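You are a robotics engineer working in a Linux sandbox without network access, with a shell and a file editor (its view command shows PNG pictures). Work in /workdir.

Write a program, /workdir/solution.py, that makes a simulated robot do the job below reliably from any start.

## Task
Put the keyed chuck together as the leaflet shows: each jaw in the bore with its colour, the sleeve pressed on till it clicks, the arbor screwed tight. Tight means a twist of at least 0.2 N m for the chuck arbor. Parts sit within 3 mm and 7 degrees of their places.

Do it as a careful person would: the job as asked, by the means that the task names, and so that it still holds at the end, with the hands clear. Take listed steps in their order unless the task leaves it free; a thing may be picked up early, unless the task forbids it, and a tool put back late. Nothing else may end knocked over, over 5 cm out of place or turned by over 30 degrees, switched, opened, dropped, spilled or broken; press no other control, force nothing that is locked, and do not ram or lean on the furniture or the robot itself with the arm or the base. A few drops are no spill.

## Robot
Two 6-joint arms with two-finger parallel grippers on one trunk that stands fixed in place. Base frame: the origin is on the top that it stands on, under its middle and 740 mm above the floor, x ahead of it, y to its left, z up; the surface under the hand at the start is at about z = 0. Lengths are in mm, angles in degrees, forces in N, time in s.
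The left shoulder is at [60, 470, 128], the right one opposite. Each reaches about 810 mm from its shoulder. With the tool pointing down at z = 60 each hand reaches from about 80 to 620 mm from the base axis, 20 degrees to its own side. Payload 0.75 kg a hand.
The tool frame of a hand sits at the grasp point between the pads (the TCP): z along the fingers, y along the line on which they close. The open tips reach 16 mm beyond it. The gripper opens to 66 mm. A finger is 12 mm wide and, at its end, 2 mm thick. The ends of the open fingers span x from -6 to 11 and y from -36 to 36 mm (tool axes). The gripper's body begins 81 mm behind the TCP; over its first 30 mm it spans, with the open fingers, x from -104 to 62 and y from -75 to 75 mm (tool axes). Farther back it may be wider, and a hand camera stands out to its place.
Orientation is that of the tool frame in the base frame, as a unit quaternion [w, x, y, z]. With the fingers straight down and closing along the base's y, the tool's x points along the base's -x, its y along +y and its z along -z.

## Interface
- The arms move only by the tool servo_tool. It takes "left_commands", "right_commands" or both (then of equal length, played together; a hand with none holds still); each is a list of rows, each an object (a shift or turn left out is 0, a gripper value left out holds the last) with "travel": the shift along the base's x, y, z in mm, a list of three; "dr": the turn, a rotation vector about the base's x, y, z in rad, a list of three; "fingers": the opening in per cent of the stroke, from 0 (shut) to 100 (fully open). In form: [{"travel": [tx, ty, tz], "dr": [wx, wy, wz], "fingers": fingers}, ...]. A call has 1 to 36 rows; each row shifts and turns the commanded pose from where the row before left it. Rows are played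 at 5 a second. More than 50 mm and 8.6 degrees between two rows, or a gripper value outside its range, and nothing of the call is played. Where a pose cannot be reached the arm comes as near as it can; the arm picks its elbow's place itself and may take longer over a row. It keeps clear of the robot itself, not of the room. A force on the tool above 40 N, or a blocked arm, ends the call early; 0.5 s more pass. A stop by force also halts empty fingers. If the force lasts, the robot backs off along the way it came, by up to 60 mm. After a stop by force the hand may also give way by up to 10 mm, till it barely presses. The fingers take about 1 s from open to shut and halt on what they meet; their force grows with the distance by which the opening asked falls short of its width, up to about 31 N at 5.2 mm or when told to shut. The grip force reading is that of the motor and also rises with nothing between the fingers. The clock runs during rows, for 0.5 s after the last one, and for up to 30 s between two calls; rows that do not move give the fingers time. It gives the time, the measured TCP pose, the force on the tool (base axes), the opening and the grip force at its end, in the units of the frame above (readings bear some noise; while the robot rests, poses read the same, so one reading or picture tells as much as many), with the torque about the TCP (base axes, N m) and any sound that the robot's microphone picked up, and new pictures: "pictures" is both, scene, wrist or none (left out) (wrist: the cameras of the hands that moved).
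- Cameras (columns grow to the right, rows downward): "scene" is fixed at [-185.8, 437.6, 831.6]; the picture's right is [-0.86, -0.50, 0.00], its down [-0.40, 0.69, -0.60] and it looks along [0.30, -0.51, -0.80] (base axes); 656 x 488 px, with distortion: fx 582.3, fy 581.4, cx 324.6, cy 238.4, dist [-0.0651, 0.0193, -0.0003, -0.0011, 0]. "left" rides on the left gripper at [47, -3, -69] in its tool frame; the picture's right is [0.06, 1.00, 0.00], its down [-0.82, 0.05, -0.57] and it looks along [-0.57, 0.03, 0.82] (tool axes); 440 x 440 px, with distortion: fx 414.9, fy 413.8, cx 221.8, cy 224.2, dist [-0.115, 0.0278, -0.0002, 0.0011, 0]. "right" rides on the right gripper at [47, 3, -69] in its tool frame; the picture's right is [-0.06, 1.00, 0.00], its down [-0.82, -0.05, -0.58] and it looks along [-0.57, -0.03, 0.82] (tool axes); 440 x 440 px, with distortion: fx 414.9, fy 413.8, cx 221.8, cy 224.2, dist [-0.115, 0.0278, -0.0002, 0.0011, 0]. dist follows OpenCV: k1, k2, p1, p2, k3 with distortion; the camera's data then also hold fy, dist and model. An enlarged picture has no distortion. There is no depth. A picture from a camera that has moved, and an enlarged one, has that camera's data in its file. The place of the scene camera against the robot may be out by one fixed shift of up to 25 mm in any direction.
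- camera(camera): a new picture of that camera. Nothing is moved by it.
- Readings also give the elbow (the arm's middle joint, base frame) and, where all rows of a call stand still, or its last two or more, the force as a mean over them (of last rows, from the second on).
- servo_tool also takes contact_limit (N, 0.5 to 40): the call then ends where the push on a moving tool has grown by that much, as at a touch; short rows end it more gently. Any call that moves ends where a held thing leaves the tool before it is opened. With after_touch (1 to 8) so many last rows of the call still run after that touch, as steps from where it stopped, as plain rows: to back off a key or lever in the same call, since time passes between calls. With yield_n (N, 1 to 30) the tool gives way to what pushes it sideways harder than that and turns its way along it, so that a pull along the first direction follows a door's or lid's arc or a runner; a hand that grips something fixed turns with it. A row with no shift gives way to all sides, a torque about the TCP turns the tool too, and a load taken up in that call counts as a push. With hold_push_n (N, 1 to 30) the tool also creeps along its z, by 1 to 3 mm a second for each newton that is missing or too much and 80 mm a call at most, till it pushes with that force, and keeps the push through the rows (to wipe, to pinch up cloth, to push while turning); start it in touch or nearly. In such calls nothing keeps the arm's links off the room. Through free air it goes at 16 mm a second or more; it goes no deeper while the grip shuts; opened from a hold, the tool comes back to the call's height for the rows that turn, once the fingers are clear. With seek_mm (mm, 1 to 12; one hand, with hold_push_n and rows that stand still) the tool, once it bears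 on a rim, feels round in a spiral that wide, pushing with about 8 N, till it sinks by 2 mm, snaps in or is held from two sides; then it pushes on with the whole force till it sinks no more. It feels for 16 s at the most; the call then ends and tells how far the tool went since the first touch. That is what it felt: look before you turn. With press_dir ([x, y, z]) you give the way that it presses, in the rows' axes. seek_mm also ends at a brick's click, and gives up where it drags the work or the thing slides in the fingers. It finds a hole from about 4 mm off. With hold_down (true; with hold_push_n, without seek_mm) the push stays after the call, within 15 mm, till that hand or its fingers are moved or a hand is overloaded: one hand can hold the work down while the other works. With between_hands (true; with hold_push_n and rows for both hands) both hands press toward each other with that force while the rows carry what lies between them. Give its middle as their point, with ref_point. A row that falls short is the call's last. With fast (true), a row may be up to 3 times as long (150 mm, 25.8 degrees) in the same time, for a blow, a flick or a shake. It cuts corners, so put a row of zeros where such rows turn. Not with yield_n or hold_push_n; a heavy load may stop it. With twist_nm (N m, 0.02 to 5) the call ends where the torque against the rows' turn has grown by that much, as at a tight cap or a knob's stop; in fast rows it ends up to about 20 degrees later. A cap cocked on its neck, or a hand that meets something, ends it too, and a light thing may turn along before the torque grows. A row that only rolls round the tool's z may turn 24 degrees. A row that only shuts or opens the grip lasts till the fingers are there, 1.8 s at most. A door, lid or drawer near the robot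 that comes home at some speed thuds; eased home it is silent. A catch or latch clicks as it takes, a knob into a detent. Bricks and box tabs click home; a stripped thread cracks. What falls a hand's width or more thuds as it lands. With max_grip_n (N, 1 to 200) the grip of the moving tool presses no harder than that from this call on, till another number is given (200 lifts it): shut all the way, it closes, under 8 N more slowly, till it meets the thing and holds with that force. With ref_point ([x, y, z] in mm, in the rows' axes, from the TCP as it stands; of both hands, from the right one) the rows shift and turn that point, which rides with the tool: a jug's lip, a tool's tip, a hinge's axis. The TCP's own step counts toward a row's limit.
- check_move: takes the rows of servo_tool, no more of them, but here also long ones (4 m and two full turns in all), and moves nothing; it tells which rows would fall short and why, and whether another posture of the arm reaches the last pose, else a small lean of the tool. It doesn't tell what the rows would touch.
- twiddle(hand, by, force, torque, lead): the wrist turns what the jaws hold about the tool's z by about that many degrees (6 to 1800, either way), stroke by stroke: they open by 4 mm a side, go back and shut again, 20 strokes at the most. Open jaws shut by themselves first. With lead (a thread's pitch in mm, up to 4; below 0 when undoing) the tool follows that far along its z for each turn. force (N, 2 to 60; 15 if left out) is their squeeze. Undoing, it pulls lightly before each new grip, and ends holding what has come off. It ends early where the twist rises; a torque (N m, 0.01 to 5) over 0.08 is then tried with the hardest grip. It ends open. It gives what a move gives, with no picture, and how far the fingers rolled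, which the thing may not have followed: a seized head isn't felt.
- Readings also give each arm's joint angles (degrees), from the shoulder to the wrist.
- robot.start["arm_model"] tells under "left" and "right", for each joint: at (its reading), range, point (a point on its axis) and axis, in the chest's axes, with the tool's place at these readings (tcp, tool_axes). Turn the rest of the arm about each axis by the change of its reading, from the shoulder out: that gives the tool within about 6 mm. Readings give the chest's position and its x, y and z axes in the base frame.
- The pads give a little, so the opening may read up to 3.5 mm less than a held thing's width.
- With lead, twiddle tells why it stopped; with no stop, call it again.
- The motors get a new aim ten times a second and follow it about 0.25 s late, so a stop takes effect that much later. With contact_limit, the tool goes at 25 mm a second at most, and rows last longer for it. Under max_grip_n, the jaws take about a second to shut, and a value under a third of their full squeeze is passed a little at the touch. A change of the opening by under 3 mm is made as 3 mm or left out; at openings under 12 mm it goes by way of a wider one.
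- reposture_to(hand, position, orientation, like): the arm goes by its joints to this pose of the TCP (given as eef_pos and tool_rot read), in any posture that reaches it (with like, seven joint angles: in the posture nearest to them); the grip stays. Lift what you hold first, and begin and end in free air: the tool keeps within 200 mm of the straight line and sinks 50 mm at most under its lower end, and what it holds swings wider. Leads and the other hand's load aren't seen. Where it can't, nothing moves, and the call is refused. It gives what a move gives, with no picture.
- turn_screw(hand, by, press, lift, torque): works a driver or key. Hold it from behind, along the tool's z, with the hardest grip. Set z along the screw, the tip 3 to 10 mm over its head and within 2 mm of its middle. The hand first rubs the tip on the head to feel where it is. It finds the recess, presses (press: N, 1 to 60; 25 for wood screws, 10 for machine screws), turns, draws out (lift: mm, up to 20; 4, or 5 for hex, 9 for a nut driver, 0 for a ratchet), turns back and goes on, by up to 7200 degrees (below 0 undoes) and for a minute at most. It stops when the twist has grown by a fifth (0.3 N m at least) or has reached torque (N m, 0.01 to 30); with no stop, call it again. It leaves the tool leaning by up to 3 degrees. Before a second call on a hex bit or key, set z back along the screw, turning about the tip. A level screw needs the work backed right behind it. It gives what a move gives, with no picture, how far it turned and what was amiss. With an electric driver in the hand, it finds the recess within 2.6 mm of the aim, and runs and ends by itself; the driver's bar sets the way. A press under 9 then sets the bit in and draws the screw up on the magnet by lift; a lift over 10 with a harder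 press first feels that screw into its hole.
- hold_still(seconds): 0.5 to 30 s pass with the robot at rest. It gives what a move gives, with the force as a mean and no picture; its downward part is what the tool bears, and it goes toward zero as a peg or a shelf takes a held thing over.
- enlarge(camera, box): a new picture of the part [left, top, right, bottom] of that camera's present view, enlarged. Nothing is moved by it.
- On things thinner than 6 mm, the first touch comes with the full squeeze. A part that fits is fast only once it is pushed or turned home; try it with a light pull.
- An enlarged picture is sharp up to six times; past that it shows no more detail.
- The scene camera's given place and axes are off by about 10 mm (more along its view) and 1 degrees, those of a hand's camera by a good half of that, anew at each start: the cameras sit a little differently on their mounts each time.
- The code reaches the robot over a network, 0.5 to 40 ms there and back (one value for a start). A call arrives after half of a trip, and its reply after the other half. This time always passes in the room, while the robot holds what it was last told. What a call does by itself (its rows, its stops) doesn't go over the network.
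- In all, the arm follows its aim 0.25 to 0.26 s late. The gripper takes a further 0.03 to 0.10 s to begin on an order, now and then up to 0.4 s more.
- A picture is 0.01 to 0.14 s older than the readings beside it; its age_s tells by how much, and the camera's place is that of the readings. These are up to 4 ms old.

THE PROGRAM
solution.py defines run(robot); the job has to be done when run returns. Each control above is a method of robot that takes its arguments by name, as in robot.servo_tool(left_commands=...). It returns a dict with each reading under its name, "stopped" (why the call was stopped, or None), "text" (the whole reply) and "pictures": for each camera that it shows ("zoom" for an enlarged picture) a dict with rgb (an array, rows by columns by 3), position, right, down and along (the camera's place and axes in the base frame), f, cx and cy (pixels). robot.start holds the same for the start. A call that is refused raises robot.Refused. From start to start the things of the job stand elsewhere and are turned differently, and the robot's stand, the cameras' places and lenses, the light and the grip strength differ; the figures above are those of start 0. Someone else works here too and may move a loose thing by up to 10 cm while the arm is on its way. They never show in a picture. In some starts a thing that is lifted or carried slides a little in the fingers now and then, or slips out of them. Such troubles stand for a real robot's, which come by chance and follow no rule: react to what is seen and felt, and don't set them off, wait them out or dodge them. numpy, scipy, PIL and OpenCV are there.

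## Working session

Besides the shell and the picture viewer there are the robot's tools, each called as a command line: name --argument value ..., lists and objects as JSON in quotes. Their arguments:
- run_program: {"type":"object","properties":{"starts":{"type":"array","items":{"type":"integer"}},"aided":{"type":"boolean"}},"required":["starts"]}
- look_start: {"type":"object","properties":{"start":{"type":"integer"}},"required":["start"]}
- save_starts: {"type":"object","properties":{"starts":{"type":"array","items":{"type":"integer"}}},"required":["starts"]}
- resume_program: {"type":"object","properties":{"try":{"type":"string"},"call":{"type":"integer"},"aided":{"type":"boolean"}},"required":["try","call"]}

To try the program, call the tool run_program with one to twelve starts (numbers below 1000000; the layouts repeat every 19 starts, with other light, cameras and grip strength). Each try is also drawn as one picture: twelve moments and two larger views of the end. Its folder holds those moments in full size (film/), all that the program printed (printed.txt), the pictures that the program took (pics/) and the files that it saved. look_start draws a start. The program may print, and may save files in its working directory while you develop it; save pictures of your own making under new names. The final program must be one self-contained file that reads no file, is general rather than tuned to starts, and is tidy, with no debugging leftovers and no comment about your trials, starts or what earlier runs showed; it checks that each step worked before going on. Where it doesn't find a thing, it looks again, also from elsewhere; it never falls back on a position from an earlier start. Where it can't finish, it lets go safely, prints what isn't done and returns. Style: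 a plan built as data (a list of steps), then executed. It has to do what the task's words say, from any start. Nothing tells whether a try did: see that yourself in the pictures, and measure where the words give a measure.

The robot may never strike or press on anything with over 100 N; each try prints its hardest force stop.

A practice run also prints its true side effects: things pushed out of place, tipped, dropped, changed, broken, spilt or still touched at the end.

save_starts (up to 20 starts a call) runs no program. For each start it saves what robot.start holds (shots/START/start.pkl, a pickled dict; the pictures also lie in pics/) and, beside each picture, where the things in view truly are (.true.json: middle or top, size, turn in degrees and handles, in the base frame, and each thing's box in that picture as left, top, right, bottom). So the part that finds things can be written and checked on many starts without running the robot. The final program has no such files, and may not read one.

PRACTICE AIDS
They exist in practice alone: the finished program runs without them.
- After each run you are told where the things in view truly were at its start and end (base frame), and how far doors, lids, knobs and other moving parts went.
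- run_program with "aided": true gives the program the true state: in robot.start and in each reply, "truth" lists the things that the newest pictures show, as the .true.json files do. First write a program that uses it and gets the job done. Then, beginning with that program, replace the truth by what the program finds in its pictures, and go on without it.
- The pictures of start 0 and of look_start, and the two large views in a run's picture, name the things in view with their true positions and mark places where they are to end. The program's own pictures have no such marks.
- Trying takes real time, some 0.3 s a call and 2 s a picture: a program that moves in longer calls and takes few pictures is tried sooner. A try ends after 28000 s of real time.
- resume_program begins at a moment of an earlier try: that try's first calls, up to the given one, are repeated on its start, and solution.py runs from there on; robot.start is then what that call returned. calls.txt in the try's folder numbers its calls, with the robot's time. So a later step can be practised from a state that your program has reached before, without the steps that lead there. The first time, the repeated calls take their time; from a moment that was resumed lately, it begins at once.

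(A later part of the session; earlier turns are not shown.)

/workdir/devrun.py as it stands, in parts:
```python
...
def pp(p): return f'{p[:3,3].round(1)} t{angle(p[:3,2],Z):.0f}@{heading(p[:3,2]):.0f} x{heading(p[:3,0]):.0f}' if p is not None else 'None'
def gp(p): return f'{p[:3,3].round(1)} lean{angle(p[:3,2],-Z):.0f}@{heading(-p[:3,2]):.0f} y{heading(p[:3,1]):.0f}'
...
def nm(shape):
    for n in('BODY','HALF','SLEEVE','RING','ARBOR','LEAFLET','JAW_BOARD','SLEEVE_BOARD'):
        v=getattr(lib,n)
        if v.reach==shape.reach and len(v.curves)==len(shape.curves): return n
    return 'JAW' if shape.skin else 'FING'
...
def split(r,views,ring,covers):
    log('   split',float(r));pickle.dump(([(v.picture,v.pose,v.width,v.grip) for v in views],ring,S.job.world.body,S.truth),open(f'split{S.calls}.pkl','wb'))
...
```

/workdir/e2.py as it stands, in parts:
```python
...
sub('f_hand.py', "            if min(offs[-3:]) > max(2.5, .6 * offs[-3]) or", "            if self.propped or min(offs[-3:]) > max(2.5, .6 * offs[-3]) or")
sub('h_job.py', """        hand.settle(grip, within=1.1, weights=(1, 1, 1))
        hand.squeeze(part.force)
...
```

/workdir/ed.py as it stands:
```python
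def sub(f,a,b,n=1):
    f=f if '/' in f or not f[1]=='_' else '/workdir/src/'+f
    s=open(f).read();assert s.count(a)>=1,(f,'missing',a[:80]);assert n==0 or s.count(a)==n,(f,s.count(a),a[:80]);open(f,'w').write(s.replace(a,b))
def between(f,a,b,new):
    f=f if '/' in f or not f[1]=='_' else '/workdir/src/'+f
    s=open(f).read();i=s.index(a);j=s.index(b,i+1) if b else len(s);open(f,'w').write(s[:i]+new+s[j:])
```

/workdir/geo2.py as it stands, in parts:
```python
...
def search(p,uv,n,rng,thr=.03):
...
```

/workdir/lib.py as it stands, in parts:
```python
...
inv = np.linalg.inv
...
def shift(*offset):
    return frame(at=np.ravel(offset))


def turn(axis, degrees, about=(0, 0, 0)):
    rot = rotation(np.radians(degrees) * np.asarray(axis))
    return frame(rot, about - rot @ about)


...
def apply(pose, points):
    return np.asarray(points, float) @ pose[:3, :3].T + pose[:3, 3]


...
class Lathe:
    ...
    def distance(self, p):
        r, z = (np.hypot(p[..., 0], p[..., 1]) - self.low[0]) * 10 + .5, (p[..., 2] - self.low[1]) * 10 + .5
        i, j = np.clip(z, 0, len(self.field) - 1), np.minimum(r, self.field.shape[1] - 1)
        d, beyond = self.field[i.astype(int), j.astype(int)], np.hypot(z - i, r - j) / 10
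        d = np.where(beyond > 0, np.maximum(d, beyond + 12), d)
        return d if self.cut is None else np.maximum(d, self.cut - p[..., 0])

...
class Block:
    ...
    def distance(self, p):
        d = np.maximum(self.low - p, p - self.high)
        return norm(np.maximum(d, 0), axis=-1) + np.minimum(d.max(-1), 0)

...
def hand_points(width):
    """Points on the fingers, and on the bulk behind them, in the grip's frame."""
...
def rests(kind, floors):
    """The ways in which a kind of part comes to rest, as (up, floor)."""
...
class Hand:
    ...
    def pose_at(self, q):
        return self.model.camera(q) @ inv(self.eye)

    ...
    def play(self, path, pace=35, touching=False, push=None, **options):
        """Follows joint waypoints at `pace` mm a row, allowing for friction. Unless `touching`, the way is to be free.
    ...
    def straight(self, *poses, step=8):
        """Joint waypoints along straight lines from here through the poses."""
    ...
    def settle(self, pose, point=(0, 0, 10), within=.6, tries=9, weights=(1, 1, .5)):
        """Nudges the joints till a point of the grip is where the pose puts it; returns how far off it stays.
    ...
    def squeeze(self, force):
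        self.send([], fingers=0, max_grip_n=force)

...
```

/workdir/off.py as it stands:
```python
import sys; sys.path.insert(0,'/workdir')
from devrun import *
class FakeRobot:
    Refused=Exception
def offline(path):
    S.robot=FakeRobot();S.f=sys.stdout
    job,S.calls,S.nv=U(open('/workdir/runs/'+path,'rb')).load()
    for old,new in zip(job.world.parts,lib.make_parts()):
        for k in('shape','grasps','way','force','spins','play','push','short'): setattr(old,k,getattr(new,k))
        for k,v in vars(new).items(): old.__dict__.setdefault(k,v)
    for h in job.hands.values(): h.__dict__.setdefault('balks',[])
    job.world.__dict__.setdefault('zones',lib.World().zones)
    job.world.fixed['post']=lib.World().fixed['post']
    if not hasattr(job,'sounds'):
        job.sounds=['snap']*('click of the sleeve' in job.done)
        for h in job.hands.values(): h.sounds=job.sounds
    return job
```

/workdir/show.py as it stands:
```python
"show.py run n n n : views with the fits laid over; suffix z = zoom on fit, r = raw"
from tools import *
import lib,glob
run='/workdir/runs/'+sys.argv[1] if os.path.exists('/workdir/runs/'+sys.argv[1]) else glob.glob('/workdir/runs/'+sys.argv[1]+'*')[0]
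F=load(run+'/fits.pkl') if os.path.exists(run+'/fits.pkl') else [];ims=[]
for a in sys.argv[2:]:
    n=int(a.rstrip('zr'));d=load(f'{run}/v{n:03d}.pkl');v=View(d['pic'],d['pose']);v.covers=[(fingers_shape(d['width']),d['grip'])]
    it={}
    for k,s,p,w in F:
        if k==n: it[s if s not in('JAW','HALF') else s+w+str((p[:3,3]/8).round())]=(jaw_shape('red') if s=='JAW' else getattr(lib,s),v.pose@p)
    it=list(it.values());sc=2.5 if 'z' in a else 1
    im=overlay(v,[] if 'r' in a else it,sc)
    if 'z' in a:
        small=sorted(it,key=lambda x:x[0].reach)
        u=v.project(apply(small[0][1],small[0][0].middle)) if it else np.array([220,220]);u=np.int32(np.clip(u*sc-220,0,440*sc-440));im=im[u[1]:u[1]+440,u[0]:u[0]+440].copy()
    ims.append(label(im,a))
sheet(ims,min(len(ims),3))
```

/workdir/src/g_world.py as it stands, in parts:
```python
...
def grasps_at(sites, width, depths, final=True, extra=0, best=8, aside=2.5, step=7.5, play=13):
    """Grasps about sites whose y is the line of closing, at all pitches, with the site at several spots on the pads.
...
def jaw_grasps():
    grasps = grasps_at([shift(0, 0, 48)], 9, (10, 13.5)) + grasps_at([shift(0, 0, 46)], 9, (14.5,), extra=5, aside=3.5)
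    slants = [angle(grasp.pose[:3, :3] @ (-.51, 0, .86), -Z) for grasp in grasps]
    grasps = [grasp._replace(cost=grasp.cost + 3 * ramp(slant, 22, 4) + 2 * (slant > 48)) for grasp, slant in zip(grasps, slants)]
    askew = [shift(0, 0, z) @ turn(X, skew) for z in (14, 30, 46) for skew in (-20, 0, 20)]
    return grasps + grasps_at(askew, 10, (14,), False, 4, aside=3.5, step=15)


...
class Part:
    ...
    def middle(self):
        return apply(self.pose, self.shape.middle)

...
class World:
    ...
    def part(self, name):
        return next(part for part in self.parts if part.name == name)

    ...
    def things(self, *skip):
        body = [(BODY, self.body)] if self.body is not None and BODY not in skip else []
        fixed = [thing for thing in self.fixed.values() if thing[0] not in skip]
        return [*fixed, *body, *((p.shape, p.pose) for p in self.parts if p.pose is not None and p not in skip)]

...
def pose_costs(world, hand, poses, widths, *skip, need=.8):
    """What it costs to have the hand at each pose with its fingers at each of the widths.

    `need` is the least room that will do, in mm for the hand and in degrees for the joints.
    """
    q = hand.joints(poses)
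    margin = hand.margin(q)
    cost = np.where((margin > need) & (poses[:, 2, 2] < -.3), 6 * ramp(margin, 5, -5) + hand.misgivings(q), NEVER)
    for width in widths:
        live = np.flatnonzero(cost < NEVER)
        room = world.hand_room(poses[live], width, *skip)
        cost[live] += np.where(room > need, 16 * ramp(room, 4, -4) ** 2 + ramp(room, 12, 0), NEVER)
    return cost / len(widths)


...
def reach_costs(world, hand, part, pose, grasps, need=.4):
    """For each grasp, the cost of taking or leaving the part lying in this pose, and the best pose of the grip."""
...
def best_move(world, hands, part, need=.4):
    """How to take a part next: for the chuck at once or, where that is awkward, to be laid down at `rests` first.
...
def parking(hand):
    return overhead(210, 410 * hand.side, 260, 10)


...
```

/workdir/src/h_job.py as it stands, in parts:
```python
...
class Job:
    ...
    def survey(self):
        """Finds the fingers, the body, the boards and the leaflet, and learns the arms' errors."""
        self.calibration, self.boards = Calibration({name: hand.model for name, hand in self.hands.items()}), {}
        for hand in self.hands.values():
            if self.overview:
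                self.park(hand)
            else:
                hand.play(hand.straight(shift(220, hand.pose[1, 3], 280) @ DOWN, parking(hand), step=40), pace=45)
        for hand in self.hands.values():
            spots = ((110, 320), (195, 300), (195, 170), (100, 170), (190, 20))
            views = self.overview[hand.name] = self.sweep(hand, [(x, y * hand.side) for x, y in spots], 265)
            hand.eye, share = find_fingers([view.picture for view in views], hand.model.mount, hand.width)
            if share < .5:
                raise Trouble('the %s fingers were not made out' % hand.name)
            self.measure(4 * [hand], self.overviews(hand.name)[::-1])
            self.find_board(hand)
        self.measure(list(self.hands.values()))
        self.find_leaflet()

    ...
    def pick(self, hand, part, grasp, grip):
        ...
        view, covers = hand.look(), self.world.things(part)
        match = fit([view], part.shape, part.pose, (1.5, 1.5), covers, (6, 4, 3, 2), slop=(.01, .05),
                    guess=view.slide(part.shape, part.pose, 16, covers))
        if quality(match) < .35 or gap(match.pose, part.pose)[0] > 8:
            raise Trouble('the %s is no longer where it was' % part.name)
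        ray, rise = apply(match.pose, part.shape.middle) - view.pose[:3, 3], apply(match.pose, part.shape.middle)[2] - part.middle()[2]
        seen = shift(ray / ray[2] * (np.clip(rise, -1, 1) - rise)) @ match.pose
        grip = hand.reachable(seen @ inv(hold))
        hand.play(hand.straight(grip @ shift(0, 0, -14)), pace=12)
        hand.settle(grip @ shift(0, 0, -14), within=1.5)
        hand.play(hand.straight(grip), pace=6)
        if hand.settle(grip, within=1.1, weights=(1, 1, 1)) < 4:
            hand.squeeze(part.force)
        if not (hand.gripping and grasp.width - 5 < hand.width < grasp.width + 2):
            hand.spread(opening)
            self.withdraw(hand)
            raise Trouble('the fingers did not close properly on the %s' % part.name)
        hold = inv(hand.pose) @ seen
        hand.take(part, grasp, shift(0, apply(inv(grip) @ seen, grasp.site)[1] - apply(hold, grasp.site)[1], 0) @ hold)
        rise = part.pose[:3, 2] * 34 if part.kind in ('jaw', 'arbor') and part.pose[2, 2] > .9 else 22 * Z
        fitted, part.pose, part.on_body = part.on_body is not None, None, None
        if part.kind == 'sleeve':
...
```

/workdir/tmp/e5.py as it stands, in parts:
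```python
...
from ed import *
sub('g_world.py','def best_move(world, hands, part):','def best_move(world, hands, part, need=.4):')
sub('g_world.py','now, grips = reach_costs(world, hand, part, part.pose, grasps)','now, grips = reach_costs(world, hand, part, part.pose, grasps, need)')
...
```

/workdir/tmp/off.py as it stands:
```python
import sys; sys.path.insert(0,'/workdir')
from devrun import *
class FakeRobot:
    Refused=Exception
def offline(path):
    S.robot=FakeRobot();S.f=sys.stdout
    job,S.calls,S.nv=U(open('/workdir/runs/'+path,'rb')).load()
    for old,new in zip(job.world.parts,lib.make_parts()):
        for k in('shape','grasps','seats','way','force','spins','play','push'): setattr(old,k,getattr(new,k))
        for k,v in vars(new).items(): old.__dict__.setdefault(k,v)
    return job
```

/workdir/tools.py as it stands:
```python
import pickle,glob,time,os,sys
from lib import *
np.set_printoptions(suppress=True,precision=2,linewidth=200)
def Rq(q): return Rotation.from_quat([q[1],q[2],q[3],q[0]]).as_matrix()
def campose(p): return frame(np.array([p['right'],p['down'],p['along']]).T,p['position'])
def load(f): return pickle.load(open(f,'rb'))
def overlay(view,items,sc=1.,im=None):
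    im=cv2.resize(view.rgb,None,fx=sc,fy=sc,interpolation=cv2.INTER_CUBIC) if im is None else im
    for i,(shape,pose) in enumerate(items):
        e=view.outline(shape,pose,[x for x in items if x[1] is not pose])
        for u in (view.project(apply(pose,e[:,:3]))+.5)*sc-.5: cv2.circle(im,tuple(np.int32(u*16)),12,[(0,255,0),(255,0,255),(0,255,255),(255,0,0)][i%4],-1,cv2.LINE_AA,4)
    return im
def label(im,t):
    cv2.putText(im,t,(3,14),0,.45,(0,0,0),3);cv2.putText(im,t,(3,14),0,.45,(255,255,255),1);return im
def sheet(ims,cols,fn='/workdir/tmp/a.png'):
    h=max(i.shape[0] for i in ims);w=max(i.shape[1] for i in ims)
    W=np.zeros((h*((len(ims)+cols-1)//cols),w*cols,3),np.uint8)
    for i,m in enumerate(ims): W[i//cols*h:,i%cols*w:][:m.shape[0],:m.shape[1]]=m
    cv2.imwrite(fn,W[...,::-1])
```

```bash
cd /workdir; sed -n 412,432p runs/071_start126/out.txt | cut -c1-220; sed -n 433,450p runs/071_start126/out.txt | cut -c1-220; cat an70.py; python an70.py 071_start126 380 400; cat runs/071_start126/printed.txt | head -30
```

```text
[356 804s] STEP second nut half real1236
[356 804s] CHECKPOINT 356
[356 804s] install  cpu292
[356 804s] fetch second nut half cpu292
[356 804s] locate second nut half cpu292
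[356 804s] scan left    cpu292
[374 826s]    found HALF 0.23 [134.  70.  14.] t75; 0.13 [267. 130.  19.] t92; 0.08 [227. 135.   5.] t9;
[374 826s]    found HALF 0.39 [141.  71.  14.] t95; 0.22 [270. 130.  19.] t82; 0.21 [174. -96.  23.] t7;
[378 857s]    fit check_board JAW_BOARD v[120, 121] sh0.85 p0.50 n81 d[ 0.2 -0.1 -0. ] r[-0. -0. -0.]
[378 857s]    found HALF 0.38 [141.  71.  12.] t99;
[378 857s]    found HALF 0.51 [143.  72.  14.] t99;
[378 857s]    found HALF 0.33 [140.  72.  11.] t92;
[378 857s]    fit identify HALF v[120, 121] sh0.59 p0.47 n294 d[-1.1 -0.6 -1.5] r[-0.4  0.9 -0.1]
[378 857s]    MOVE 6.2 left [122.3  69.3  19.5] lean25@62 y17 w 3.80 rest [] from [141.5  64.2   1.3] t99@103 x87
[378 857s]    MOVE 6.2 left [122.3  69.3  19.5] lean25@62 y17 w 3.80 rest [] from [141.5  64.2   1.3] t99@103 x87
[378 857s] pick left second nut half   cpu426
[381 892s]    fit pick HALF v[122] sh0.77 p0.74 n138 d[-0.3 -1.6 -1.4] r[ 0.1 -0.4  0.5]
[384 897s]    settle [-2.2  2.8 -6.8] -> [-2.1  2.9 -6.7] 0.8deg in 2
[385 899s]   !! stopped in row 7 (left hand): the force on the tool passed its limit at 40 N (the readings are from after the stop); the commanded pose is now the measured one
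[385 899s] TROUBLE the left arm was stopped: stopped in row 7 (left hand): the force on the tool passed its limit at 40 N (the readings are from after the stop); the commanded pose is now the measured one
[385 899s] recover  cpu426
[387 900s] STEP second nut half real1718
[387 900s] CHECKPOINT 387
[387 900s] install  cpu427
[387 900s] fetch second nut half cpu427
[387 900s] locate second nut half cpu427
[392 911s]    fit check_board JAW_BOARD v[123, 124] sh0.86 p0.50 n77 d[ 0.3 -0.1 -0.2] r[ 0.  0. -0.]
[392 911s]    found HALF 0.06 [145.  71.  14.] t99;
[392 911s]    found HALF 0.53 [140.  66.   5.] t179; 0.09 [132.  68.  21.] t87;
[392 911s]    found HALF 0.52 [140.  66.   5.] t180; 0.10 [132.  68.  21.] t90;
[392 911s]    fit identify HALF v[123, 124] sh0.40 p0.46 n343 d[-0.1 -0.2  2. ] r[-5.2 -2.2  0.8]
[392 911s]    MOVE 11.6 left [133.3  71.4  15.7] lean31@45 y147 w 3.80 rest [] from [148.6  56.2   9.8] t180@-80 x132
[392 911s]    MOVE 11.6 left [133.3  71.4  15.7] lean31@45 y147 w 3.80 rest [] from [148.6  56.2   9.8] t180@-80 x132
[392 911s] pick left second nut half   cpu480
[395 949s]    fit pick HALF v[125] sh0.67 p0.09 n84 d[ 0.4 -0.   0.2] r[-0.2 -0.3 -0.2]
[398 954s]    settle [-4.2 -2.3 -4.8] -> [-4.4 -2.8 -4.5] 1.5deg in 2
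[399 955s]   !! stopped in row 5 (left hand): the force on the tool passed its limit at 53 N (the readings are from after the stop); the commanded pose is now the measured one
[399 955s] TROUBLE the left arm was stopped: stopped in row 5 (left hand): the force on the tool passed its limit at 53 N (the readings are from after the stop); the commanded pose is now the measured one
[399 955s] recover  cpu481
import pickle,sys,numpy as np
np.set_printoptions(suppress=True,precision=1,linewidth=200)
S=pickle.load(open(f'runs/{sys.argv[1]}/sends.pkl','rb'))
for s in S:
    if int(sys.argv[2])<=s['call']<=int(sys.argv[3]): print(s['call'],s['who'],s['ok'],len(s['cmd']),'q',s['q'],'dq',s['q']-s['q0'],'cmd-q',s['cmd'][-1]-s['q'],'F',s['F'],'P',s['P'][:3,3])
380 go True 16 q [ 69.5   7.3 121.5  34.7  36.9 -23.4] dq [  8.4 -23.7  40.7  14.7 -60.9  19.8] cmd-q [-0.  -0.  -0.   0.  -0.1  0.4] F [-1.0, -0.1, -1.2] P [134.1  77.1  52.8]
382 pick True 8 q [ 70.4   9.4 120.9  36.1  34.2 -22.8] dq [ 0.9  2.1 -0.6  1.4 -2.7  0.6] cmd-q [ 0.4  0.7  0.4 -0.6 -0.4 -0.2] F [-1.8, 7.3, 9.1] P [133.6  67.1  44. ]
383 settle True 4 q [ 70.3   9.5 120.7  35.9  34.5 -23.3] dq [-0.   0.1 -0.2 -0.1  0.4 -0.5] cmd-q [ 0.   0.8  0.2  0.1  0.2 -0.2] F [-1.9, 6.5, 11.9] P [133.5  67.   43.8]
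384 settle True 1 q [ 70.3   9.5 120.7  35.9  34.6 -23.4] dq [ 0.  -0.  -0.  -0.   0.1 -0.1] cmd-q [-0.   0.   0.   0.  -0.1  0.1] F [-2.7, 4.9, 6.3] P [133.4  66.9  44. ]
385 pick False 9 q [ 70.7   9.8 120.7  37.2  32.1 -23.7] dq [ 0.4  0.3  0.1  1.2 -2.5 -0.2] cmd-q [ 0.7  2.6  0.3 -0.2 -0.3 -0.5] F [0.5, -1.8, 1.4] P [135.3  60.2  44.2]
386 recover True 1 q [ 70.8   9.7 120.8  37.2  32.  -23.8] dq [ 0.  -0.1  0.1  0.  -0.1 -0.1] cmd-q [-0.   0.1 -0.1 -0.   0.1  0.1] F [1.0, -0.5, 2.5] P [135.3  60.2  44.3]
387 recover True 1 q [ 15.5 -31.6 113.9   8.6 106.   21.1] dq [-0.1  0.1  0.1  0.1 -0.1 -0. ] cmd-q [ 0.1 -0.1 -0.1 -0.1  0.1  0. ] F [-0.4, 0.0, -0.1] P [ 208.5 -399.1  259.9]
388 go True 15 q [67.2 18.1 96.2 23.4 82.6 26.6] dq [ -3.6   8.4 -24.6 -13.8  50.6  50.4] cmd-q [-0.  -0.1 -0.5  0.1 -0.   0.3] F [-1.8, 4.7, -2.5] P [131.7  96.3  94.6]
391 go True 16 q [ 61.1  31.3  80.4  20.1  97.8 -43.6] dq [ -6.1  13.1 -15.7  -3.3  15.2 -70.3] cmd-q [ 0.1 -0.1  0.5 -0.1 -0.3  0. ] F [-3.3, 4.4, -0.7] P [189.8  94.1  79.8]
394 go True 30 q [ 62.2  11.8 119.   45.1  46.2  92.4] dq [  1.1 -19.4  38.5  24.9 -51.6 136. ] cmd-q [-0.3 -0.2  0.2  0.1  0.2 -0.3] F [3.3, -5.2, 0.4] P [149.8  81.5  45.8]
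396 pick True 7 q [ 62.4  12.9 119.5  46.6  44.5  90.4] dq [ 0.2  1.1  0.5  1.6 -1.7 -2. ] cmd-q [ 0.8  0.8 -0.2  0.1 -0.6  0.3] F [0.0, 8.9, 9.6] P [149.5  79.6  37.5]
397 settle True 5 q [ 61.5  13.3 119.7  48.7  45.2  88. ] dq [-0.8  0.4  0.2  2.1  0.7 -2.4] cmd-q [ 0.8  0.8 -0.2  0.2 -0.5  0.5] F [4.7, 11.4, 15.9] P [150.4  79.8  37.1]
398 settle True 1 q [ 61.6  13.3 119.6  48.4  45.2  88.3] dq [ 0.1 -0.  -0.1 -0.3  0.1  0.3] cmd-q [-0.1  0.   0.1  0.3 -0.1 -0.3] F [4.2, 3.1, 7.4] P [150.1  80.   37.2]
399 pick False 9 q [ 61.7  13.1 119.9  48.6  44.8  87.6] dq [ 0.1 -0.2  0.3  0.1 -0.4 -0.7] cmd-q [ 2.6  2.6 -0.7 -0.2 -2.8  2. ] F [0.5, 3.6, 7.2] P [150.   80.2  37.2]
400 recover True 1 q [ 61.7  13.2 119.8  48.3  44.6  88.3] dq [ 0.   0.1 -0.1 -0.3 -0.2  0.7] cmd-q [-0.  -0.1  0.1  0.3  0.2 -0.7] F [-0.4, 1.6, 0.3] P [151.2  79.6  37. ]
blue jaw: the left arm was stopped: injected drop
second nut half: the left arm was stopped: injected drop
second nut half: the left arm was stopped: stopped in row 7 (left hand): the force on the tool passed its limit at 40 N (the readings are from after the stop); the commanded pose is now the measured one
second nut half: the left arm was stopped: stopped in row 5 (left hand): the force on the tool passed its limit at 53 N (the readings are from after the stop); the commanded pose is now the measured one
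second nut half: a pose is out of reach
second nut half: a pose is out of reach
second nut half: the left arm was stopped: stopped in row 5 (left hand): the force on the tool passed its limit at 40 N (the readings are from after the stop); the commanded pose is now the measured one
second nut half: the left arm was stopped: stopped in row 6 (left hand): the force on the tool passed its limit at 49 N (the readings are from after the stop); the commanded pose is now the measured one
second nut half: the fingers did not close properly on the second nut half
second nut half: the fingers did not close properly on the second nut half
second nut half: the second nut half does not come to lie so that it can be fitted
not done: second nut half, closing of the nut, sleeve, click of the sleeve, back ring, arbor, tightening of the arbor
```

```bash
cd /workdir; grep -n "def hand_points" -B2 -A22 src/*.py; cat > an88.py <<'E'
from off import *
job=offline('071_start126/ck_387.pkl');w=job.world;h=job.hands['left']
Ss={s['call']:s for s in pickle.load(open('runs/071_start126/sends.pkl','rb'))}
print('body',pp(w.body))
for c in (384,398,424,438):
    s=Ss[c];p=h.pose_at(s['q']);print(c,gp(p),s['F'],s['T'],s['q'].round())
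    for nme,pts in zip(('fing','bulk'),hand_points(17)):
        P_=apply(p,pts)
        for shape,pose in w.things(w.part('second nut half')):
            d=shape.distance(apply(inv(pose),P_))
            if d.min()<25: print('   ',nme,nm(shape),pose[:3,3].round(),d.min().round(1),pts[d.argmin()].round())
        print('   ',nme,'table',P_[:,2].min().round(1))
E
python an88.py; python show.py 071_start126 122 125
```

```text
src/b_shapes.py-227-
src/b_shapes.py-228-@functools.cache
src/b_shapes.py:229:def hand_points(width):
src/b_shapes.py-230-    """Points on the fingers, and on the bulk behind them, in the grip's frame."""
src/b_shapes.py-231-    fingers = []
src/b_shapes.py-232-    for side, depth in itertools.product((1, -1), (0, 3, 6, 10, 14, 19, 25, 32, 40, 50, 62, 75)):
src/b_shapes.py-233-        corners = finger_corners(width, depth, side) + np.outer([0, 1, 0, 1], side * Y) * max(0, 1.5 - depth / 4)
src/b_shapes.py-234-        fingers += [corners[:2] + share * (corners[2:] - corners[:2]) for share in np.linspace(0, 1, 3 + depth // 16)]
src/b_shapes.py-235-    bulk = [Block(-32, 30, -77, 77, -112, -72), Block(30, 66, -14, 14, -95, -62), Block(-110, -32, -30, 30, -150, -98),
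src/b_shapes.py-236-            Block(-38, 38, -38, 38, -230, -112)]
src/b_shapes.py-237-    return np.vstack(fingers), np.vstack([block.points(24) for block in bulk])
src/b_shapes.py-238-
src/b_shapes.py-239-
src/b_shapes.py-240-TIP = 16
src/b_shapes.py-241-BODY, HALF, SLEEVE, RING, ARBOR = body_shape(), half_shape(), sleeve_shape(), ring_shape(), arbor_shape()
src/b_shapes.py-242-LEAFLET = leaflet_shape()
src/b_shapes.py-243-JAW_BOARD = board_shape((-70, 70, 30, 60, 0, 31), [])
src/b_shapes.py-244-SLEEVE_BOARD = board_shape((-5, 25, 30, 60, 0, 25), [(10, 45)], [Block(40, 56, -48, -32, 0, 16.5), Block(43, 53, -45, -35, 0, 22)])
body [186.3   9.3   0. ] t0@0 x-9
384 [126.6  70.4  37.8] lean26@63 y18 [-2.7, 4.9, 6.3] [-0.2, -0.27, 0.14] [ 70.  10. 121.  36.  35. -23.]
    fing JAW_BOARD [171. 193.   0.] 22.5 [ 7. 11. 10.]
    fing BODY [186.   9.   0.] 5.1 [-5. 10. 16.]
    fing table 18.6
    bulk table 69.7
398 [143.2  79.5  32.3] lean32@45 y146 [4.2, 3.1, 7.4] [0.04, 0.32, -0.16] [ 62.  13. 120.  48.  45.  88.]
    fing JAW_BOARD [171. 193.   0.] 12.8 [-5. 10. 16.]
    fing BODY [186.   9.   0.] 0.3 [  5. -10.  16.]
    fing table 14.8
    bulk table 54.7
424 [131.9  68.7  31.4] lean21@53 y-18 [-1.2, 5.5, 4.4] [0.42, 0.11, -0.18] [ 70.  13. 115.  30.  42. -55.]
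    fing JAW_BOARD [171. 193.   0.] 20.2 [  6. -11.  13.]
    fing BODY [186.   9.   0.] 0.4 [-0. 11. 13.]
    fing HALF [186.   8.  61.] 22.7 [-23.  32. -46.]
    fing table 13.5
    bulk BODY [186.   9.   0.] 23.8 [-32.  55. -72.]
    bulk JAW [187.  15.  30.] 22.2 [-32.  77. -72.]
    bulk table 65.4
438 [137.4  75.1  31.5] lean31@42 y-37 [3.1, 4.1, 6.9] [0.13, 0.28, -0.06] [ 64.  14. 117.  46.  47. -90.]
    fing JAW_BOARD [171. 193.   0.] 14.5 [  5. -10.  16.]
    fing BODY [186.   9.   0.] -0.7 [-0. 11. 13.]
    fing table 13.9
    bulk JAW_BOARD [171. 193.   0.] 19.5 [ 66.  14. -62.]
    bulk BODY [186.   9.   0.] 22.2 [-32.  77. -72.]
    bulk JAW [187.  15.  30.] 20.7 [-32.  77. -72.]
    bulk table 49.8
```

View /workdir/runs/071_start126/film.png

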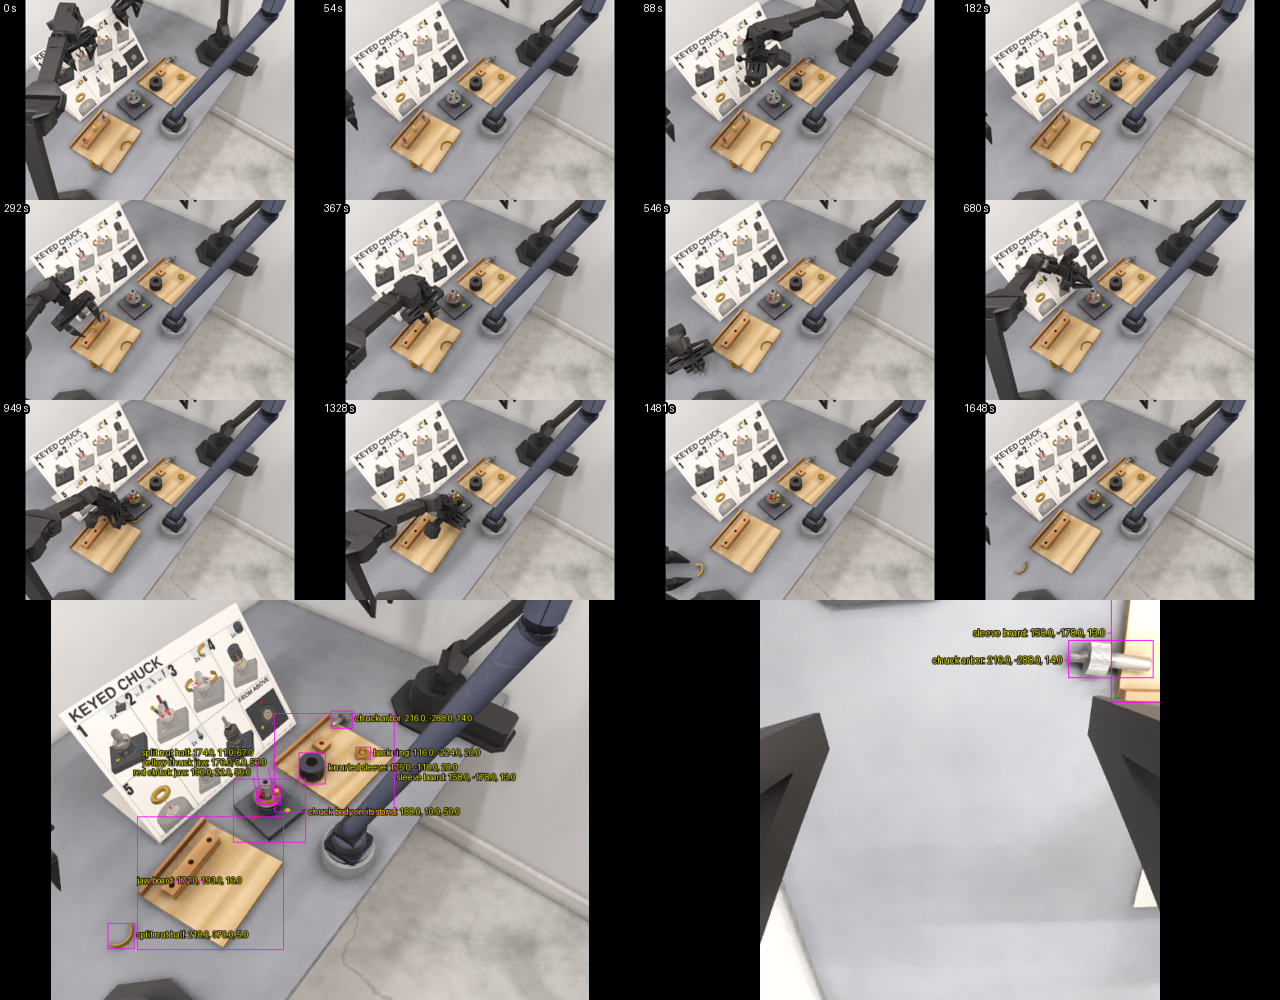

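```bash
cd /workdir
grep -n "def jaw_shape" -A14 src/b_shapes.py; cat src/e_find.py; python - <<'E'
from ed import *
sub('h_job.py',"""                hand.play(hand.straight(shift(220, hand.pose[1, 3], 280) @ DOWN, parking(hand), step=40), pace=45)""",
"""                raised = shift(220, hand.side * max(hand.side * hand.pose[1, 3], 140), 280) @ DOWN
                hand.play(np.clip(hand.straight(raised, parking(hand), step=40), JOINT_LOW, JOINT_HIGH), pace=45)""")
sub('h_job.py',"""        hand.play(hand.straight(grip @ shift(0, 0, -14)), pace=12)
        hand.settle(grip @ shift(0, 0, -14), within=1.5)
        hand.play(hand.straight(grip), pace=6)
        if hand.settle(grip, within=1.1, weights=(1, 1, 1)) < 4:
            hand.squeeze(part.force)
""","""        hand.play(hand.straight(grip @ shift(0, 0, -14)), pace=12)
        if hand.settle(grip @ shift(0, 0, -14), within=1.5) < 4.5:
            hand.play(hand.straight(grip), pace=6)
            if hand.settle(grip, within=1.1, weights=(1, 1, 1)) < 4:
                hand.squeeze(part.force)
""")
E
grep -h -B3 "squeezed" runs/06[58]*/out.txt runs/07*/out.txt | grep settle | python -c "
import sys,re,numpy as np
v=[np.linalg.norm(np.array(re.search(r'-> \[(.*?)\]',l).group(1).split(),float)*[1,1,.5]) for l in sys.stdin]
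print(len(v),np.sort(v)[-15:].round(1))"
```

```text
157:def jaw_shape(colour):
158-    curves = [circle(4.62, 54, pitch=.9), circle(4.62, 39, pitch=1.1), circle(4.7, 23.8, pitch=1.4), circle(4.6, 8, pitch=1.4)]
159-    walls = [(4.62, 38.7, 4.62, 54), (4.55, 9, 4.55, 38.7), (1.8, 1, 4.5, 8)]
160-    solid = Lathe([(0, 0), (1.5, 0), (4.5, 8), (4.5, 54), (0, 54)])
161-    skin = {colour: rings((2, 54), (4.5, 51), (4.5, 47), (4.5, 42)), 'grey': rings((4.5, 34), (4.5, 28))}
162-    return Shape(curves, walls, [solid], (0, 0, 27), 28, skin)
163-
164-
165-NUT_PROFILE, NUT_SPAN = [(19.4, 0), (24.5, 0), (24.5, 8.3), (23.6, 10), (21.9, 10)], 176.8
166-
167-
168-def half_shape():
169-    curves = [circle(r, z, span=NUT_SPAN, pitch=pitch) for (r, z), pitch in zip(NUT_PROFILE, (1.8, 1.8, 2.5, 3.5, 1.8))]
170-    curves += [placed(turn(Z, side * NUT_SPAN / 2), polygon([(r, 0, z) for r, z in NUT_PROFILE], 1)) for side in (1, -1)]
171-    skin = {'yellow': rings((22.7, 10), (22, 0), (24.5, 4), (20.6, 4.8), span=170, pitch=4)}


# ---------------------------------------------------------------- finding things in pictures


def quality(match):
    return match.share * (.55 + .45 * match.paint)


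def find_fingers(pictures, mount, width):
    """The camera's pose in the frame of the grip, from pictures that all show the same empty fingers."""
    view = View({**pictures[0], 'rgb': np.max([picture['rgb'] for picture in pictures], 0)}, mount)
    fingers = fingers_shape(width)
    pose = view.slide(fingers, np.eye(4), 110, scales=np.arange(.7, 1.35, .012))
    match = fit([view], fingers, shift(pose[:3, 3]), (.7, 8), reaches=(8, 6, 4, 3, 2, 2), slop=(.001, .001))
    return inv(match.pose) @ mount, match.share


def find_body(view, covers=lambda pose: ()):
    """The chuck body, from any two of the coloured marks on its stand and collar."""
    marks = [(colour, apply(turn(Z, azimuth), radius * X), view.at_height(blob, z) - z * Z)
             for colour, azimuth in BORES.items() for radius, z in ((DOT_RADIUS, STAND_TOP), (22.4, COLLAR))
             for blob in view.blobs(colour, 15, 2500)]
    guesses = []
    for (one, a, seen_a), (other, b, seen_b) in itertools.combinations(marks, 2):
        if one != other and abs(norm(seen_a - seen_b) / norm(a - b) - 1) < .17:
            middle = (seen_a + seen_b) / 2
            middle += (middle + 30 * Z - view.pose[:3, 3]) * (norm(a - b) / norm(seen_a - seen_b) - 1)
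            pose = shift(middle) @ turn(Z, heading(seen_b - seen_a) - heading(b - a)) @ shift(-(a + b) / 2)
            guesses.append(fit([view], BODY, pose, (5, 12), covers(pose), (8, 5)))
    guesses = [fit([view], BODY, guess.pose, (5, 12), covers(guess.pose), (10, 7, 5, 3, 2, 2))
               for guess in sorted(guesses, key=quality)[-3:]]
    return max(guesses, key=quality, default=None)


def distinct(view, edges, pose):
    """The edges' pixels and normals, with weights that count edges only once where they crowd or run along a finger."""
    uv, normal = view.normals(edges, pose)
    crowd = np.exp(-np.sum((uv[:, None] - np.r_[uv, view.finger_edges]) ** 2, axis=2) / 12)
    return uv, normal, 1 / crowd.sum(1)


def evidence(view, shape, hold):
    """How much of a picture speaks for a part being held in this way, less how much speaks against it."""
    pose = view.grip @ hold
    edges, paint = view.outline(shape, pose), view.painted(shape, pose)
    return distinct(view, edges, pose)[2] @ (view.agreement(edges, pose) - .3) + (paint - .6).sum() / 4 if len(edges) else 0


def fit_hold(view, shape, hold, guess=None, spread=((1.5, 4, 1.5), (1.5, 1, 1))):
    match = fit([view], shape, view.grip @ hold, spread, reaches=(6, 4, 3, 2), axes=view.grip[:3, :3], slop=(.01, .05),
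                guess=None if guess is None else view.grip @ guess)
    return inv(view.grip) @ match.pose


def find_hold(view, shape, hold, site):
    """The likeliest pose of a held part that may have slid, or pivoted about its site, between the flat pads."""
    slides, guesses = lattice(np.arange(-14, 14.1, .7), [0], np.arange(-4, 4.)), []
    for pitch, depth in lattice(range(-36, 37, 4), (-4, 4, 12, 20)):
        trial = shift(0, 0, depth) @ turn(Y, pitch, apply(hold, site)) @ hold
        edges = view.outline(shape, view.grip @ trial)
        if len(edges):
            _, normal, weights = distinct(view, edges, view.grip @ trial)
            uv = view.project(apply(view.grip, apply(trial, edges[:, :3]) + slides[:, None]))
            u, v = np.int32(np.clip(uv + .5, 0, view.size - 1)).T
            score = weights @ (view.facing[direction_bins(normal)[:, None], v, u] - .12)
            guesses.append((score.max(), shift(slides[score.argmax()]) @ trial))
    guesses.sort(key=lambda guess: -guess[0])
    holds = [fit_hold(view, shape, guess, spread=((.3, 6, .3), (3, .5, 3))) for _, guess in guesses[:12]]
    return fit_hold(view, shape, max([hold, *holds], key=functools.partial(evidence, view, shape)))


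def split_turn(views, ring, covers):
    """By how many degrees the slit between two closed nut halves is turned from the ring's y; 0 unless it shows clearly."""
    faces = ((24.5, 0, 1), (24.5, 0, 8), 24), ((23.5, 0, 10), (22.2, 0, 10), 6), ((21.7, 0, 9), (19.7, 0, 1), 24)
    profile, twists, marks = np.vstack([np.linspace(*face) for face in faces]), np.arange(-22, 22.1, .25), 0
    covers = [*covers, *((HALF, ring @ turn(Z, yaw)) for yaw in (0, 90, 180, 270))]
    for view, side in itertools.product(views, (90, -90)):
        points = np.array([apply(ring @ turn(Z, side + twist), profile) for twist in twists])
        uv, shown = view.project(points), view.shows(points.reshape(-1, 3), covers).reshape(points.shape[:2])
        across, along = unit(np.gradient(uv, axis=0)), np.gradient(uv, axis=1)
        length = np.minimum(np.abs(across[..., 0] * along[..., 1] - across[..., 1] * along[..., 0]), 1.3)
        tone = ndimage.uniform_filter1d(sample(view.tone, uv), 3, axis=1)
        bend = ramp(norm(ndimage.gaussian_filter1d(tone, 2, axis=0, order=2), axis=2), .003, .02)
        marks += (bend * length * ndimage.minimum_filter(shown, (13, 3))).sum(1)
    marks = ndimage.gaussian_filter1d(marks, 8)
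    best = twists[marks.argmax()]
    return best if abs(best) < 18 and marks.max() > 1.4 * marks[np.abs(twists - best) > 10].max() else 0


def find_flat(views, shape, box, covers, yaws=range(0, 360, 3)):
    """A large thing that stands flat on the table."""
    poses = sum(Chart(views, box, 2 + shape.reach / 200).peaks(shape, [[turn(Z, yaw) for yaw in yaws[k::4]] for k in range(4)], 3, 3), [])
    return max((fit(views, shape, pose, ((1, 1, 3), 5), covers, slop=(.7, 3)) for pose in poses), key=quality)


def resting(shape, up, floor=0):
    """The pose in which the shape's own direction `up` points up and its lowest point is on the floor."""
    pose = align(unit(np.array(up, float)), Z)
    return shift(0, 0, floor - apply(pose, shape.points)[:, 2].min()) @ pose


def leaning(tilt, azimuth=0):
    return apply(turn(Z, azimuth) @ turn(Y, tilt), Z)


def ways_to_lie(shape, ways, step):
    """All poses to be searched: each (up, floor) at each turn about the vertical."""
    return [[turn(Z, yaw) @ pose for yaw in range(0, 1 if shape.round and abs(pose[2, 2]) > .999 else 360, step)]
            for pose in (resting(shape, up, floor) for up, floor in ways)]


LOOSE, LYING = (12, 5), ((1, 1, 12), (5, 5, 1))


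def find_part(chart, shape, groups, covers, merit, places, each, allowed=True, spread=LOOSE):
    """Matches for a part at different places, the best first."""
    matches = []
    for guesses in chart.peaks(shape, groups, places, each, allowed):
        middle = apply(guesses[0], shape.middle)
        around = middle + lattice(*[(-14, 14)] * 2, [0])
        views = sorted(chart.views, key=lambda view: norm(view.pose[:3, 3] - middle) - 50 * view.shows(around, []).sum())[:4]
        rough = sorted((fit(views, shape, pose, spread, covers, (5, 3)) for pose in guesses), key=merit, reverse=True)
        matches.append(max((fit(views, shape, match.pose, spread, covers, (4, 3, 2, 2)) for match in rough[:1 + each // 3]), key=merit))
    return sorted(matches, key=merit, reverse=True)


def rests(kind, floors):
    """The ways in which a kind of part comes to rest, as (up, floor)."""
    level, propped = {
        'jaw': ((0, 78, 90, 102), [(leaning(tilt), 0) for tilt in (64, 116)]),
        'half': ((0, 90, 180, 270), [(leaning(tilt, azimuth), 0) for tilt in (20, 38, 160) for azimuth in range(0, 360, 60)]),
        'sleeve': ((0, 90, 180), [(leaning(tilt), 0) for tilt in (16, 152, 166)]),
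        'ring': ((0, 18), [(Z, 17)]),
        'arbor': ((0, 30, 60, 79, 90, 104), []),
    }[kind]
    return [(leaning(tilt), floor) for tilt in level for floor in floors] + propped


FLOORS = (0, 9, 20)
1316 [1.5 1.5 1.5 1.5 1.5 1.6 1.6 1.6 1.6 1.6 1.6 1.7 1.7 2.1 3. ]
```

```bash
cd /workdir; for r in 122 132 118; do W=200 ./s 071_start$r "STEP\|TROUBLE\|MOVE\|DROP\|found" | tail -n 22; ls runs/071_start$r/ck_* | sort -t_ -k3 -n | tail -4; done
```

```text
311:[300 820s]    MOVE 71.5 left [125.7 137.5  22.1] lean43@-13 y111 w 10 rest [153.4 253.5  13.3] t90@-150 x30 from [132.7 141.4  10.1] t89@179 x-7
317:[314 872s] TROUBLE the fingers did not close properly on the blue jaw
319:[316 873s] STEP blue jaw real1576
325:[321 882s]    found JAW 0.51 [105. 144.   7.] t91;
326:[321 882s]    found JAW 0.56 [105. 142.   6.] t92;
327:[321 882s]    found JAW 0.56 [105. 142.   5.] t90;
328:[321 882s] TROUBLE no hand can take the blue jaw
330:[323 911s] STEP blue jaw real1679
336:[327 919s]    found JAW 0.50 [105. 142.   5.] t90;
337:[327 919s]    found JAW 0.50 [104. 142.   6.] t95;
338:[327 919s]    found JAW 0.51 [105. 142.   4.] t90;
339:[327 919s] TROUBLE no hand can take the blue jaw
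341:[329 950s] STEP blue jaw real1783
347:[333 959s]    found JAW 0.55 [105. 143.   6.] t91;
348:[333 959s]    found JAW 0.55 [105. 143.   6.] t91;
349:[333 959s]    found JAW 0.61 [105. 142.   5.] t90;
350:[333 959s] TROUBLE no hand can take the blue jaw
352:[335 990s] STEP blue jaw real1890
358:[339 998s]    found JAW 0.57 [105. 142.   4.] t92;
359:[339 998s]    found JAW 0.57 [105. 142.   4.] t92;
360:[339 998s]    found JAW 0.58 [105. 142.   4.] t91;
361:[339 998s] TROUBLE no hand can take the blue jaw
runs/071_start122/ck_316.pkl
runs/071_start122/ck_323.pkl
runs/071_start122/ck_329.pkl
runs/071_start122/ck_335.pkl
360:[437 1053s] STEP blue jaw real1688
366:[441 1061s]    found JAW 0.59 [ 50. -41.   7.] t91;
367:[441 1061s]    found JAW 0.46 [ 51. -42.   6.] t89;
368:[441 1061s]    found JAW 0.45 [ 50. -42.   5.] t90;
369:[441 1061s] TROUBLE no hand can take the blue jaw
371:[443 1079s] STEP blue jaw real1746
377:[447 1086s]    found JAW 0.58 [ 49. -41.   5.] t91;
378:[447 1086s]    found JAW 0.48 [ 50. -42.   5.] t88;
379:[447 1086s]    found JAW 0.47 [ 50. -42.   5.] t90;
380:[447 1086s] TROUBLE no hand can take the blue jaw
382:[449 1105s] STEP blue jaw real1812
388:[453 1112s]    found JAW 0.59 [ 49. -41.   4.] t87;
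389:[453 1112s]    found JAW 0.47 [ 50. -42.   4.] t87;
390:[453 1112s]    found JAW 0.47 [ 50. -42.   4.] t90;
391:[453 1112s]    MOVE 34.3 right [ 43.7 -59.8  18.5] lean39@-11 y-62 w 10 rest [] from [ 65.5 -19.7   3.9] t87@-128 x85
392:[453 1112s]    MOVE 34.3 right [ 43.7 -59.8  18.5] lean39@-11 y-62 w 10 rest [] from [ 65.5 -19.7   3.9] t87@-128 x85
396:[458 1132s] TROUBLE a pose is out of reach
398:[460 1134s] STEP blue jaw real1845
404:[466 1151s]    found JAW 0.59 [ 49. -41.   5.] t88;
405:[466 1151s]    found JAW 0.48 [ 51. -42.   8.] t94;
406:[466 1151s]    found JAW 0.47 [ 50. -42.   4.] t90;
407:[466 1151s] TROUBLE no hand can take the blue jaw
runs/071_start132/ck_437.pkl
runs/071_start132/ck_443.pkl
runs/071_start132/ck_449.pkl
runs/071_start132/ck_460.pkl
844:[983 2638s]    found HALF 0.13 [329. 216.  21.] t89; 0.11 [334. 237.  12.] t90;
848:[1008 2676s]    found HALF 0.18 [ 163. -275.   17.] t92; 0.10 [ 134. -204.   12.] t22; 0.08 [  44. -238.   10.] t4;
849:[1008 2676s]    found HALF 0.33 [ 117. -132.   23.] t6; 0.24 [ 307. -125.   28.] t78; 0.22 [ 147. -135.   19.] t173;
851:[1012 2709s]    found HALF 0.12 [ 115. -131.   21.] t14;
852:[1012 2709s]    found HALF 0.16 [ 118. -149.   16.] t5; 0.15 [ 136. -126.   15.] t6;
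853:[1012 2709s]    found HALF 0.15 [ 135. -125.   14.] t0; 0.14 [ 118. -149.   14.] t0;
856:[1029 2746s]    found HALF 0.14 [219. 282.  11.] t91; 0.12 [256. 327.   9.] t20; 0.09 [152. 449.  16.] t6;
857:[1029 2746s]    found HALF 0.32 [271. 206.  30.] t94; 0.26 [330. 218.  12.] t73; 0.24 [268. 242.  23.] t90;
859:[1033 2772s]    found HALF 0.31 [262. 195.  23.] t93;
860:[1033 2772s]    found HALF 0.25 [264. 188.  15.] t93; 0.21 [262. 208.  19.] t93;
861:[1033 2772s]    found HALF 0.28 [263. 187.  20.] t92; 0.19 [264. 194.  20.] t90;
864:[1037 2790s]    found HALF 0.12 [254. 201.  29.] t97;
865:[1037 2790s]    found HALF 0.17 [263. 190.  18.] t93; 0.13 [263. 200.  11.] t93;
866:[1037 2790s]    found HALF 0.18 [263. 188.  19.] t91; 0.13 [264. 196.  19.] t90;
869:[1058 2829s]    found HALF 0.29 [ 179. -261.   11.] t67; 0.14 [ 168. -460.   23.] t80; 0.14 [ 182. -242.   10.] t70;
870:[1058 2829s]    found HALF 0.29 [ 179. -266.   11.] t68; 0.26 [ 179. -260.    9.] t67; 0.16 [ 178. -250.   31.] t85;
872:[1062 2858s]    found HALF 0.07 [ 166. -275.    9.] t69;
873:[1062 2858s]    found HALF 0.16 [ 176. -251.   20.] t89; 0.12 [ 165. -283.   13.] t176;
874:[1062 2858s]    found HALF 0.14 [ 177. -250.   20.] t90; 0.11 [ 165. -282.   13.] t180;
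876:[1062 2858s] TROUBLE the second nut half was not found on the table
878:[1064 2869s] STEP second nut half real3512
924:[1068 2878s] TROUBLE the second nut half is not on the chuck
runs/071_start118/ck_757.pkl
runs/071_start118/ck_919.pkl
runs/071_start118/ck_925.pkl
runs/071_start118/ck_1064.pkl
```

```bash
cd /workdir; python - <<'E'
from ed import *
sub('g_world.py',"""    return grasps + grasps_at(askew, 10, (14,), False, 4, aside=3.5, step=15)
""","""    ends = [shift(0, 0, 27) @ turn(X, flip) for flip in (-90, 90)]
    return grasps + grasps_at(askew, 10, (14,), False, 4, aside=3.5, step=15) + grasps_at(ends, 54, (13.5,), False, 7, aside=3, step=360)
""")
sub('g_world.py',"(margin > need) &","(margin > max(need, -1.4)) &")
E
python build.py; cat > an89.py <<'E'
from off import *
import time
for ck,name in (('071_start122/ck_335.pkl','blue jaw'),('071_start132/ck_460.pkl','blue jaw'),('071_start122/ck_316.pkl','blue jaw')):
    job=offline(ck);w=job.world;p=w.part(name)
    for h in job.hands.values(): h.balks=[]
    print(ck,pp(p.pose),p.middle().round(1),'board',pp(w.fixed['left board'][1]))
    for h in job.hands.values():
        for need in (.4,-1.2,-2.5):
            c,g=lib.reach_costs(w,h,p,p.pose,p.grasps,need)
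            k=c.argmin();print(h.name,need,c.min().round(1),p.grasps[k].width,gp(g[k]),c[-6:].round(1))
    t=time.time();m=lib.best_move(w,job.hands.values(),p);print(m and (m.cost,m.hand.name,gp(m.grip),m.grasp.width,m.rests and pp(m.rests[0])),time.time()-t)
E
python an89.py
```

```text
071_start122/ck_335.pkl [132.1 142.1   4.7] t90@-179 x0 [105.1 141.8   4.7] board [166.6 238.1   0. ] t0@0 x-92
left 0.4 500000.0 9 [ 81.6 141.5  14.8] lean0@1 y91 [500000. 500000. 500000. 500000. 500000. 500000.]
left -1.2 500000.0 9 [ 81.6 141.5  14.8] lean0@1 y91 [500000. 500000. 500000. 500000. 500000. 500000.]
left -2.5 500000.0 9 [ 81.6 141.5  14.8] lean0@1 y91 [500000. 500000. 500000. 500000. 500000. 500000.]
right 0.4 500000.0 9 [ 81.6 141.5  14.8] lean0@1 y91 [500000. 500000. 500000. 500000. 500000. 500000.]
right -1.2 500000.0 9 [ 81.6 141.5  14.8] lean0@1 y91 [500000. 500000. 500000. 500000. 500000. 500000.]
right -2.5 500000.0 9 [ 81.6 141.5  14.8] lean0@1 y91 [500000. 500000. 500000. 500000. 500000. 500000.]
None 4.393922567367554
071_start132/ck_460.pkl [ 65.5 -19.7   3.9] t87@-128 x85 [ 49.  -41.    5.2] board [161.4 233.    0. ] t0@0 x-92
left 0.4 500000.0 9 [ 34.9 -59.2  16.2] lean3@52 y142 [500000. 500000. 500000. 500000. 500000. 500000.]
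left -1.2 500000.0 9 [ 34.9 -59.2  16.2] lean3@52 y142 [500000. 500000. 500000. 500000. 500000. 500000.]
left -2.5 500000.0 9 [ 34.9 -59.2  16.2] lean3@52 y142 [500000. 500000. 500000. 500000. 500000. 500000.]
right 0.4 500000.0 9 [ 34.9 -59.2  16.2] lean3@52 y142 [500000. 500000. 500000. 500000. 500000. 500000.]
right -1.2 500000.0 9 [ 34.9 -59.2  16.2] lean3@52 y142 [500000. 500000. 500000. 500000. 500000. 500000.]
right -2.5 21.8 54 [ 56.2 -45.9  15.5] lean40@-35 y52 [    23.2     21.8 500000.  500000.  500000.  500000. ]
(np.float64(28.799538538008196), 'right', '[ 56.2 -45.9  15.5] lean40@-35 y52', 54, []) 2.877877950668335
071_start122/ck_316.pkl [132.7 141.4  10.1] t89@179 x-7 [105.7 141.8  10.4] board [166.6 238.1   0. ] t0@0 x-92
left 0.4 12.1 10 [125.7 137.5  22.1] lean43@-13 y111 [500000. 500000. 500000. 500000. 500000. 500000.]
left -1.2 4.7 10 [ 90.6 141.   24.4] lean29@1 y109 [500000. 500000. 500000. 500000. 500000. 500000.]
left -2.5 4.7 10 [ 90.6 141.   24.4] lean29@1 y109 [500000. 500000. 500000. 500000. 500000. 500000.]
right 0.4 500000.0 9 [ 82.3 142.3  20.6] lean1@-1 y89 [500000. 500000. 500000. 500000. 500000. 500000.]
right -1.2 11.8 10 [125.7 135.5  21.3] lean46@-23 y114 [500000. 500000. 500000. 500000. 500000. 500000.]
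right -2.5 11.8 10 [125.7 135.5  21.3] lean46@-23 y114 [500000. 500000. 500000. 500000. 500000. 500000.]
(np.float64(69.00546018579062), 'left', '[125.7 137.5  22.1] lean43@-13 y111', 10, '[153.4 253.5  13.3] t90@-150 x30') 53.24345636367798
```

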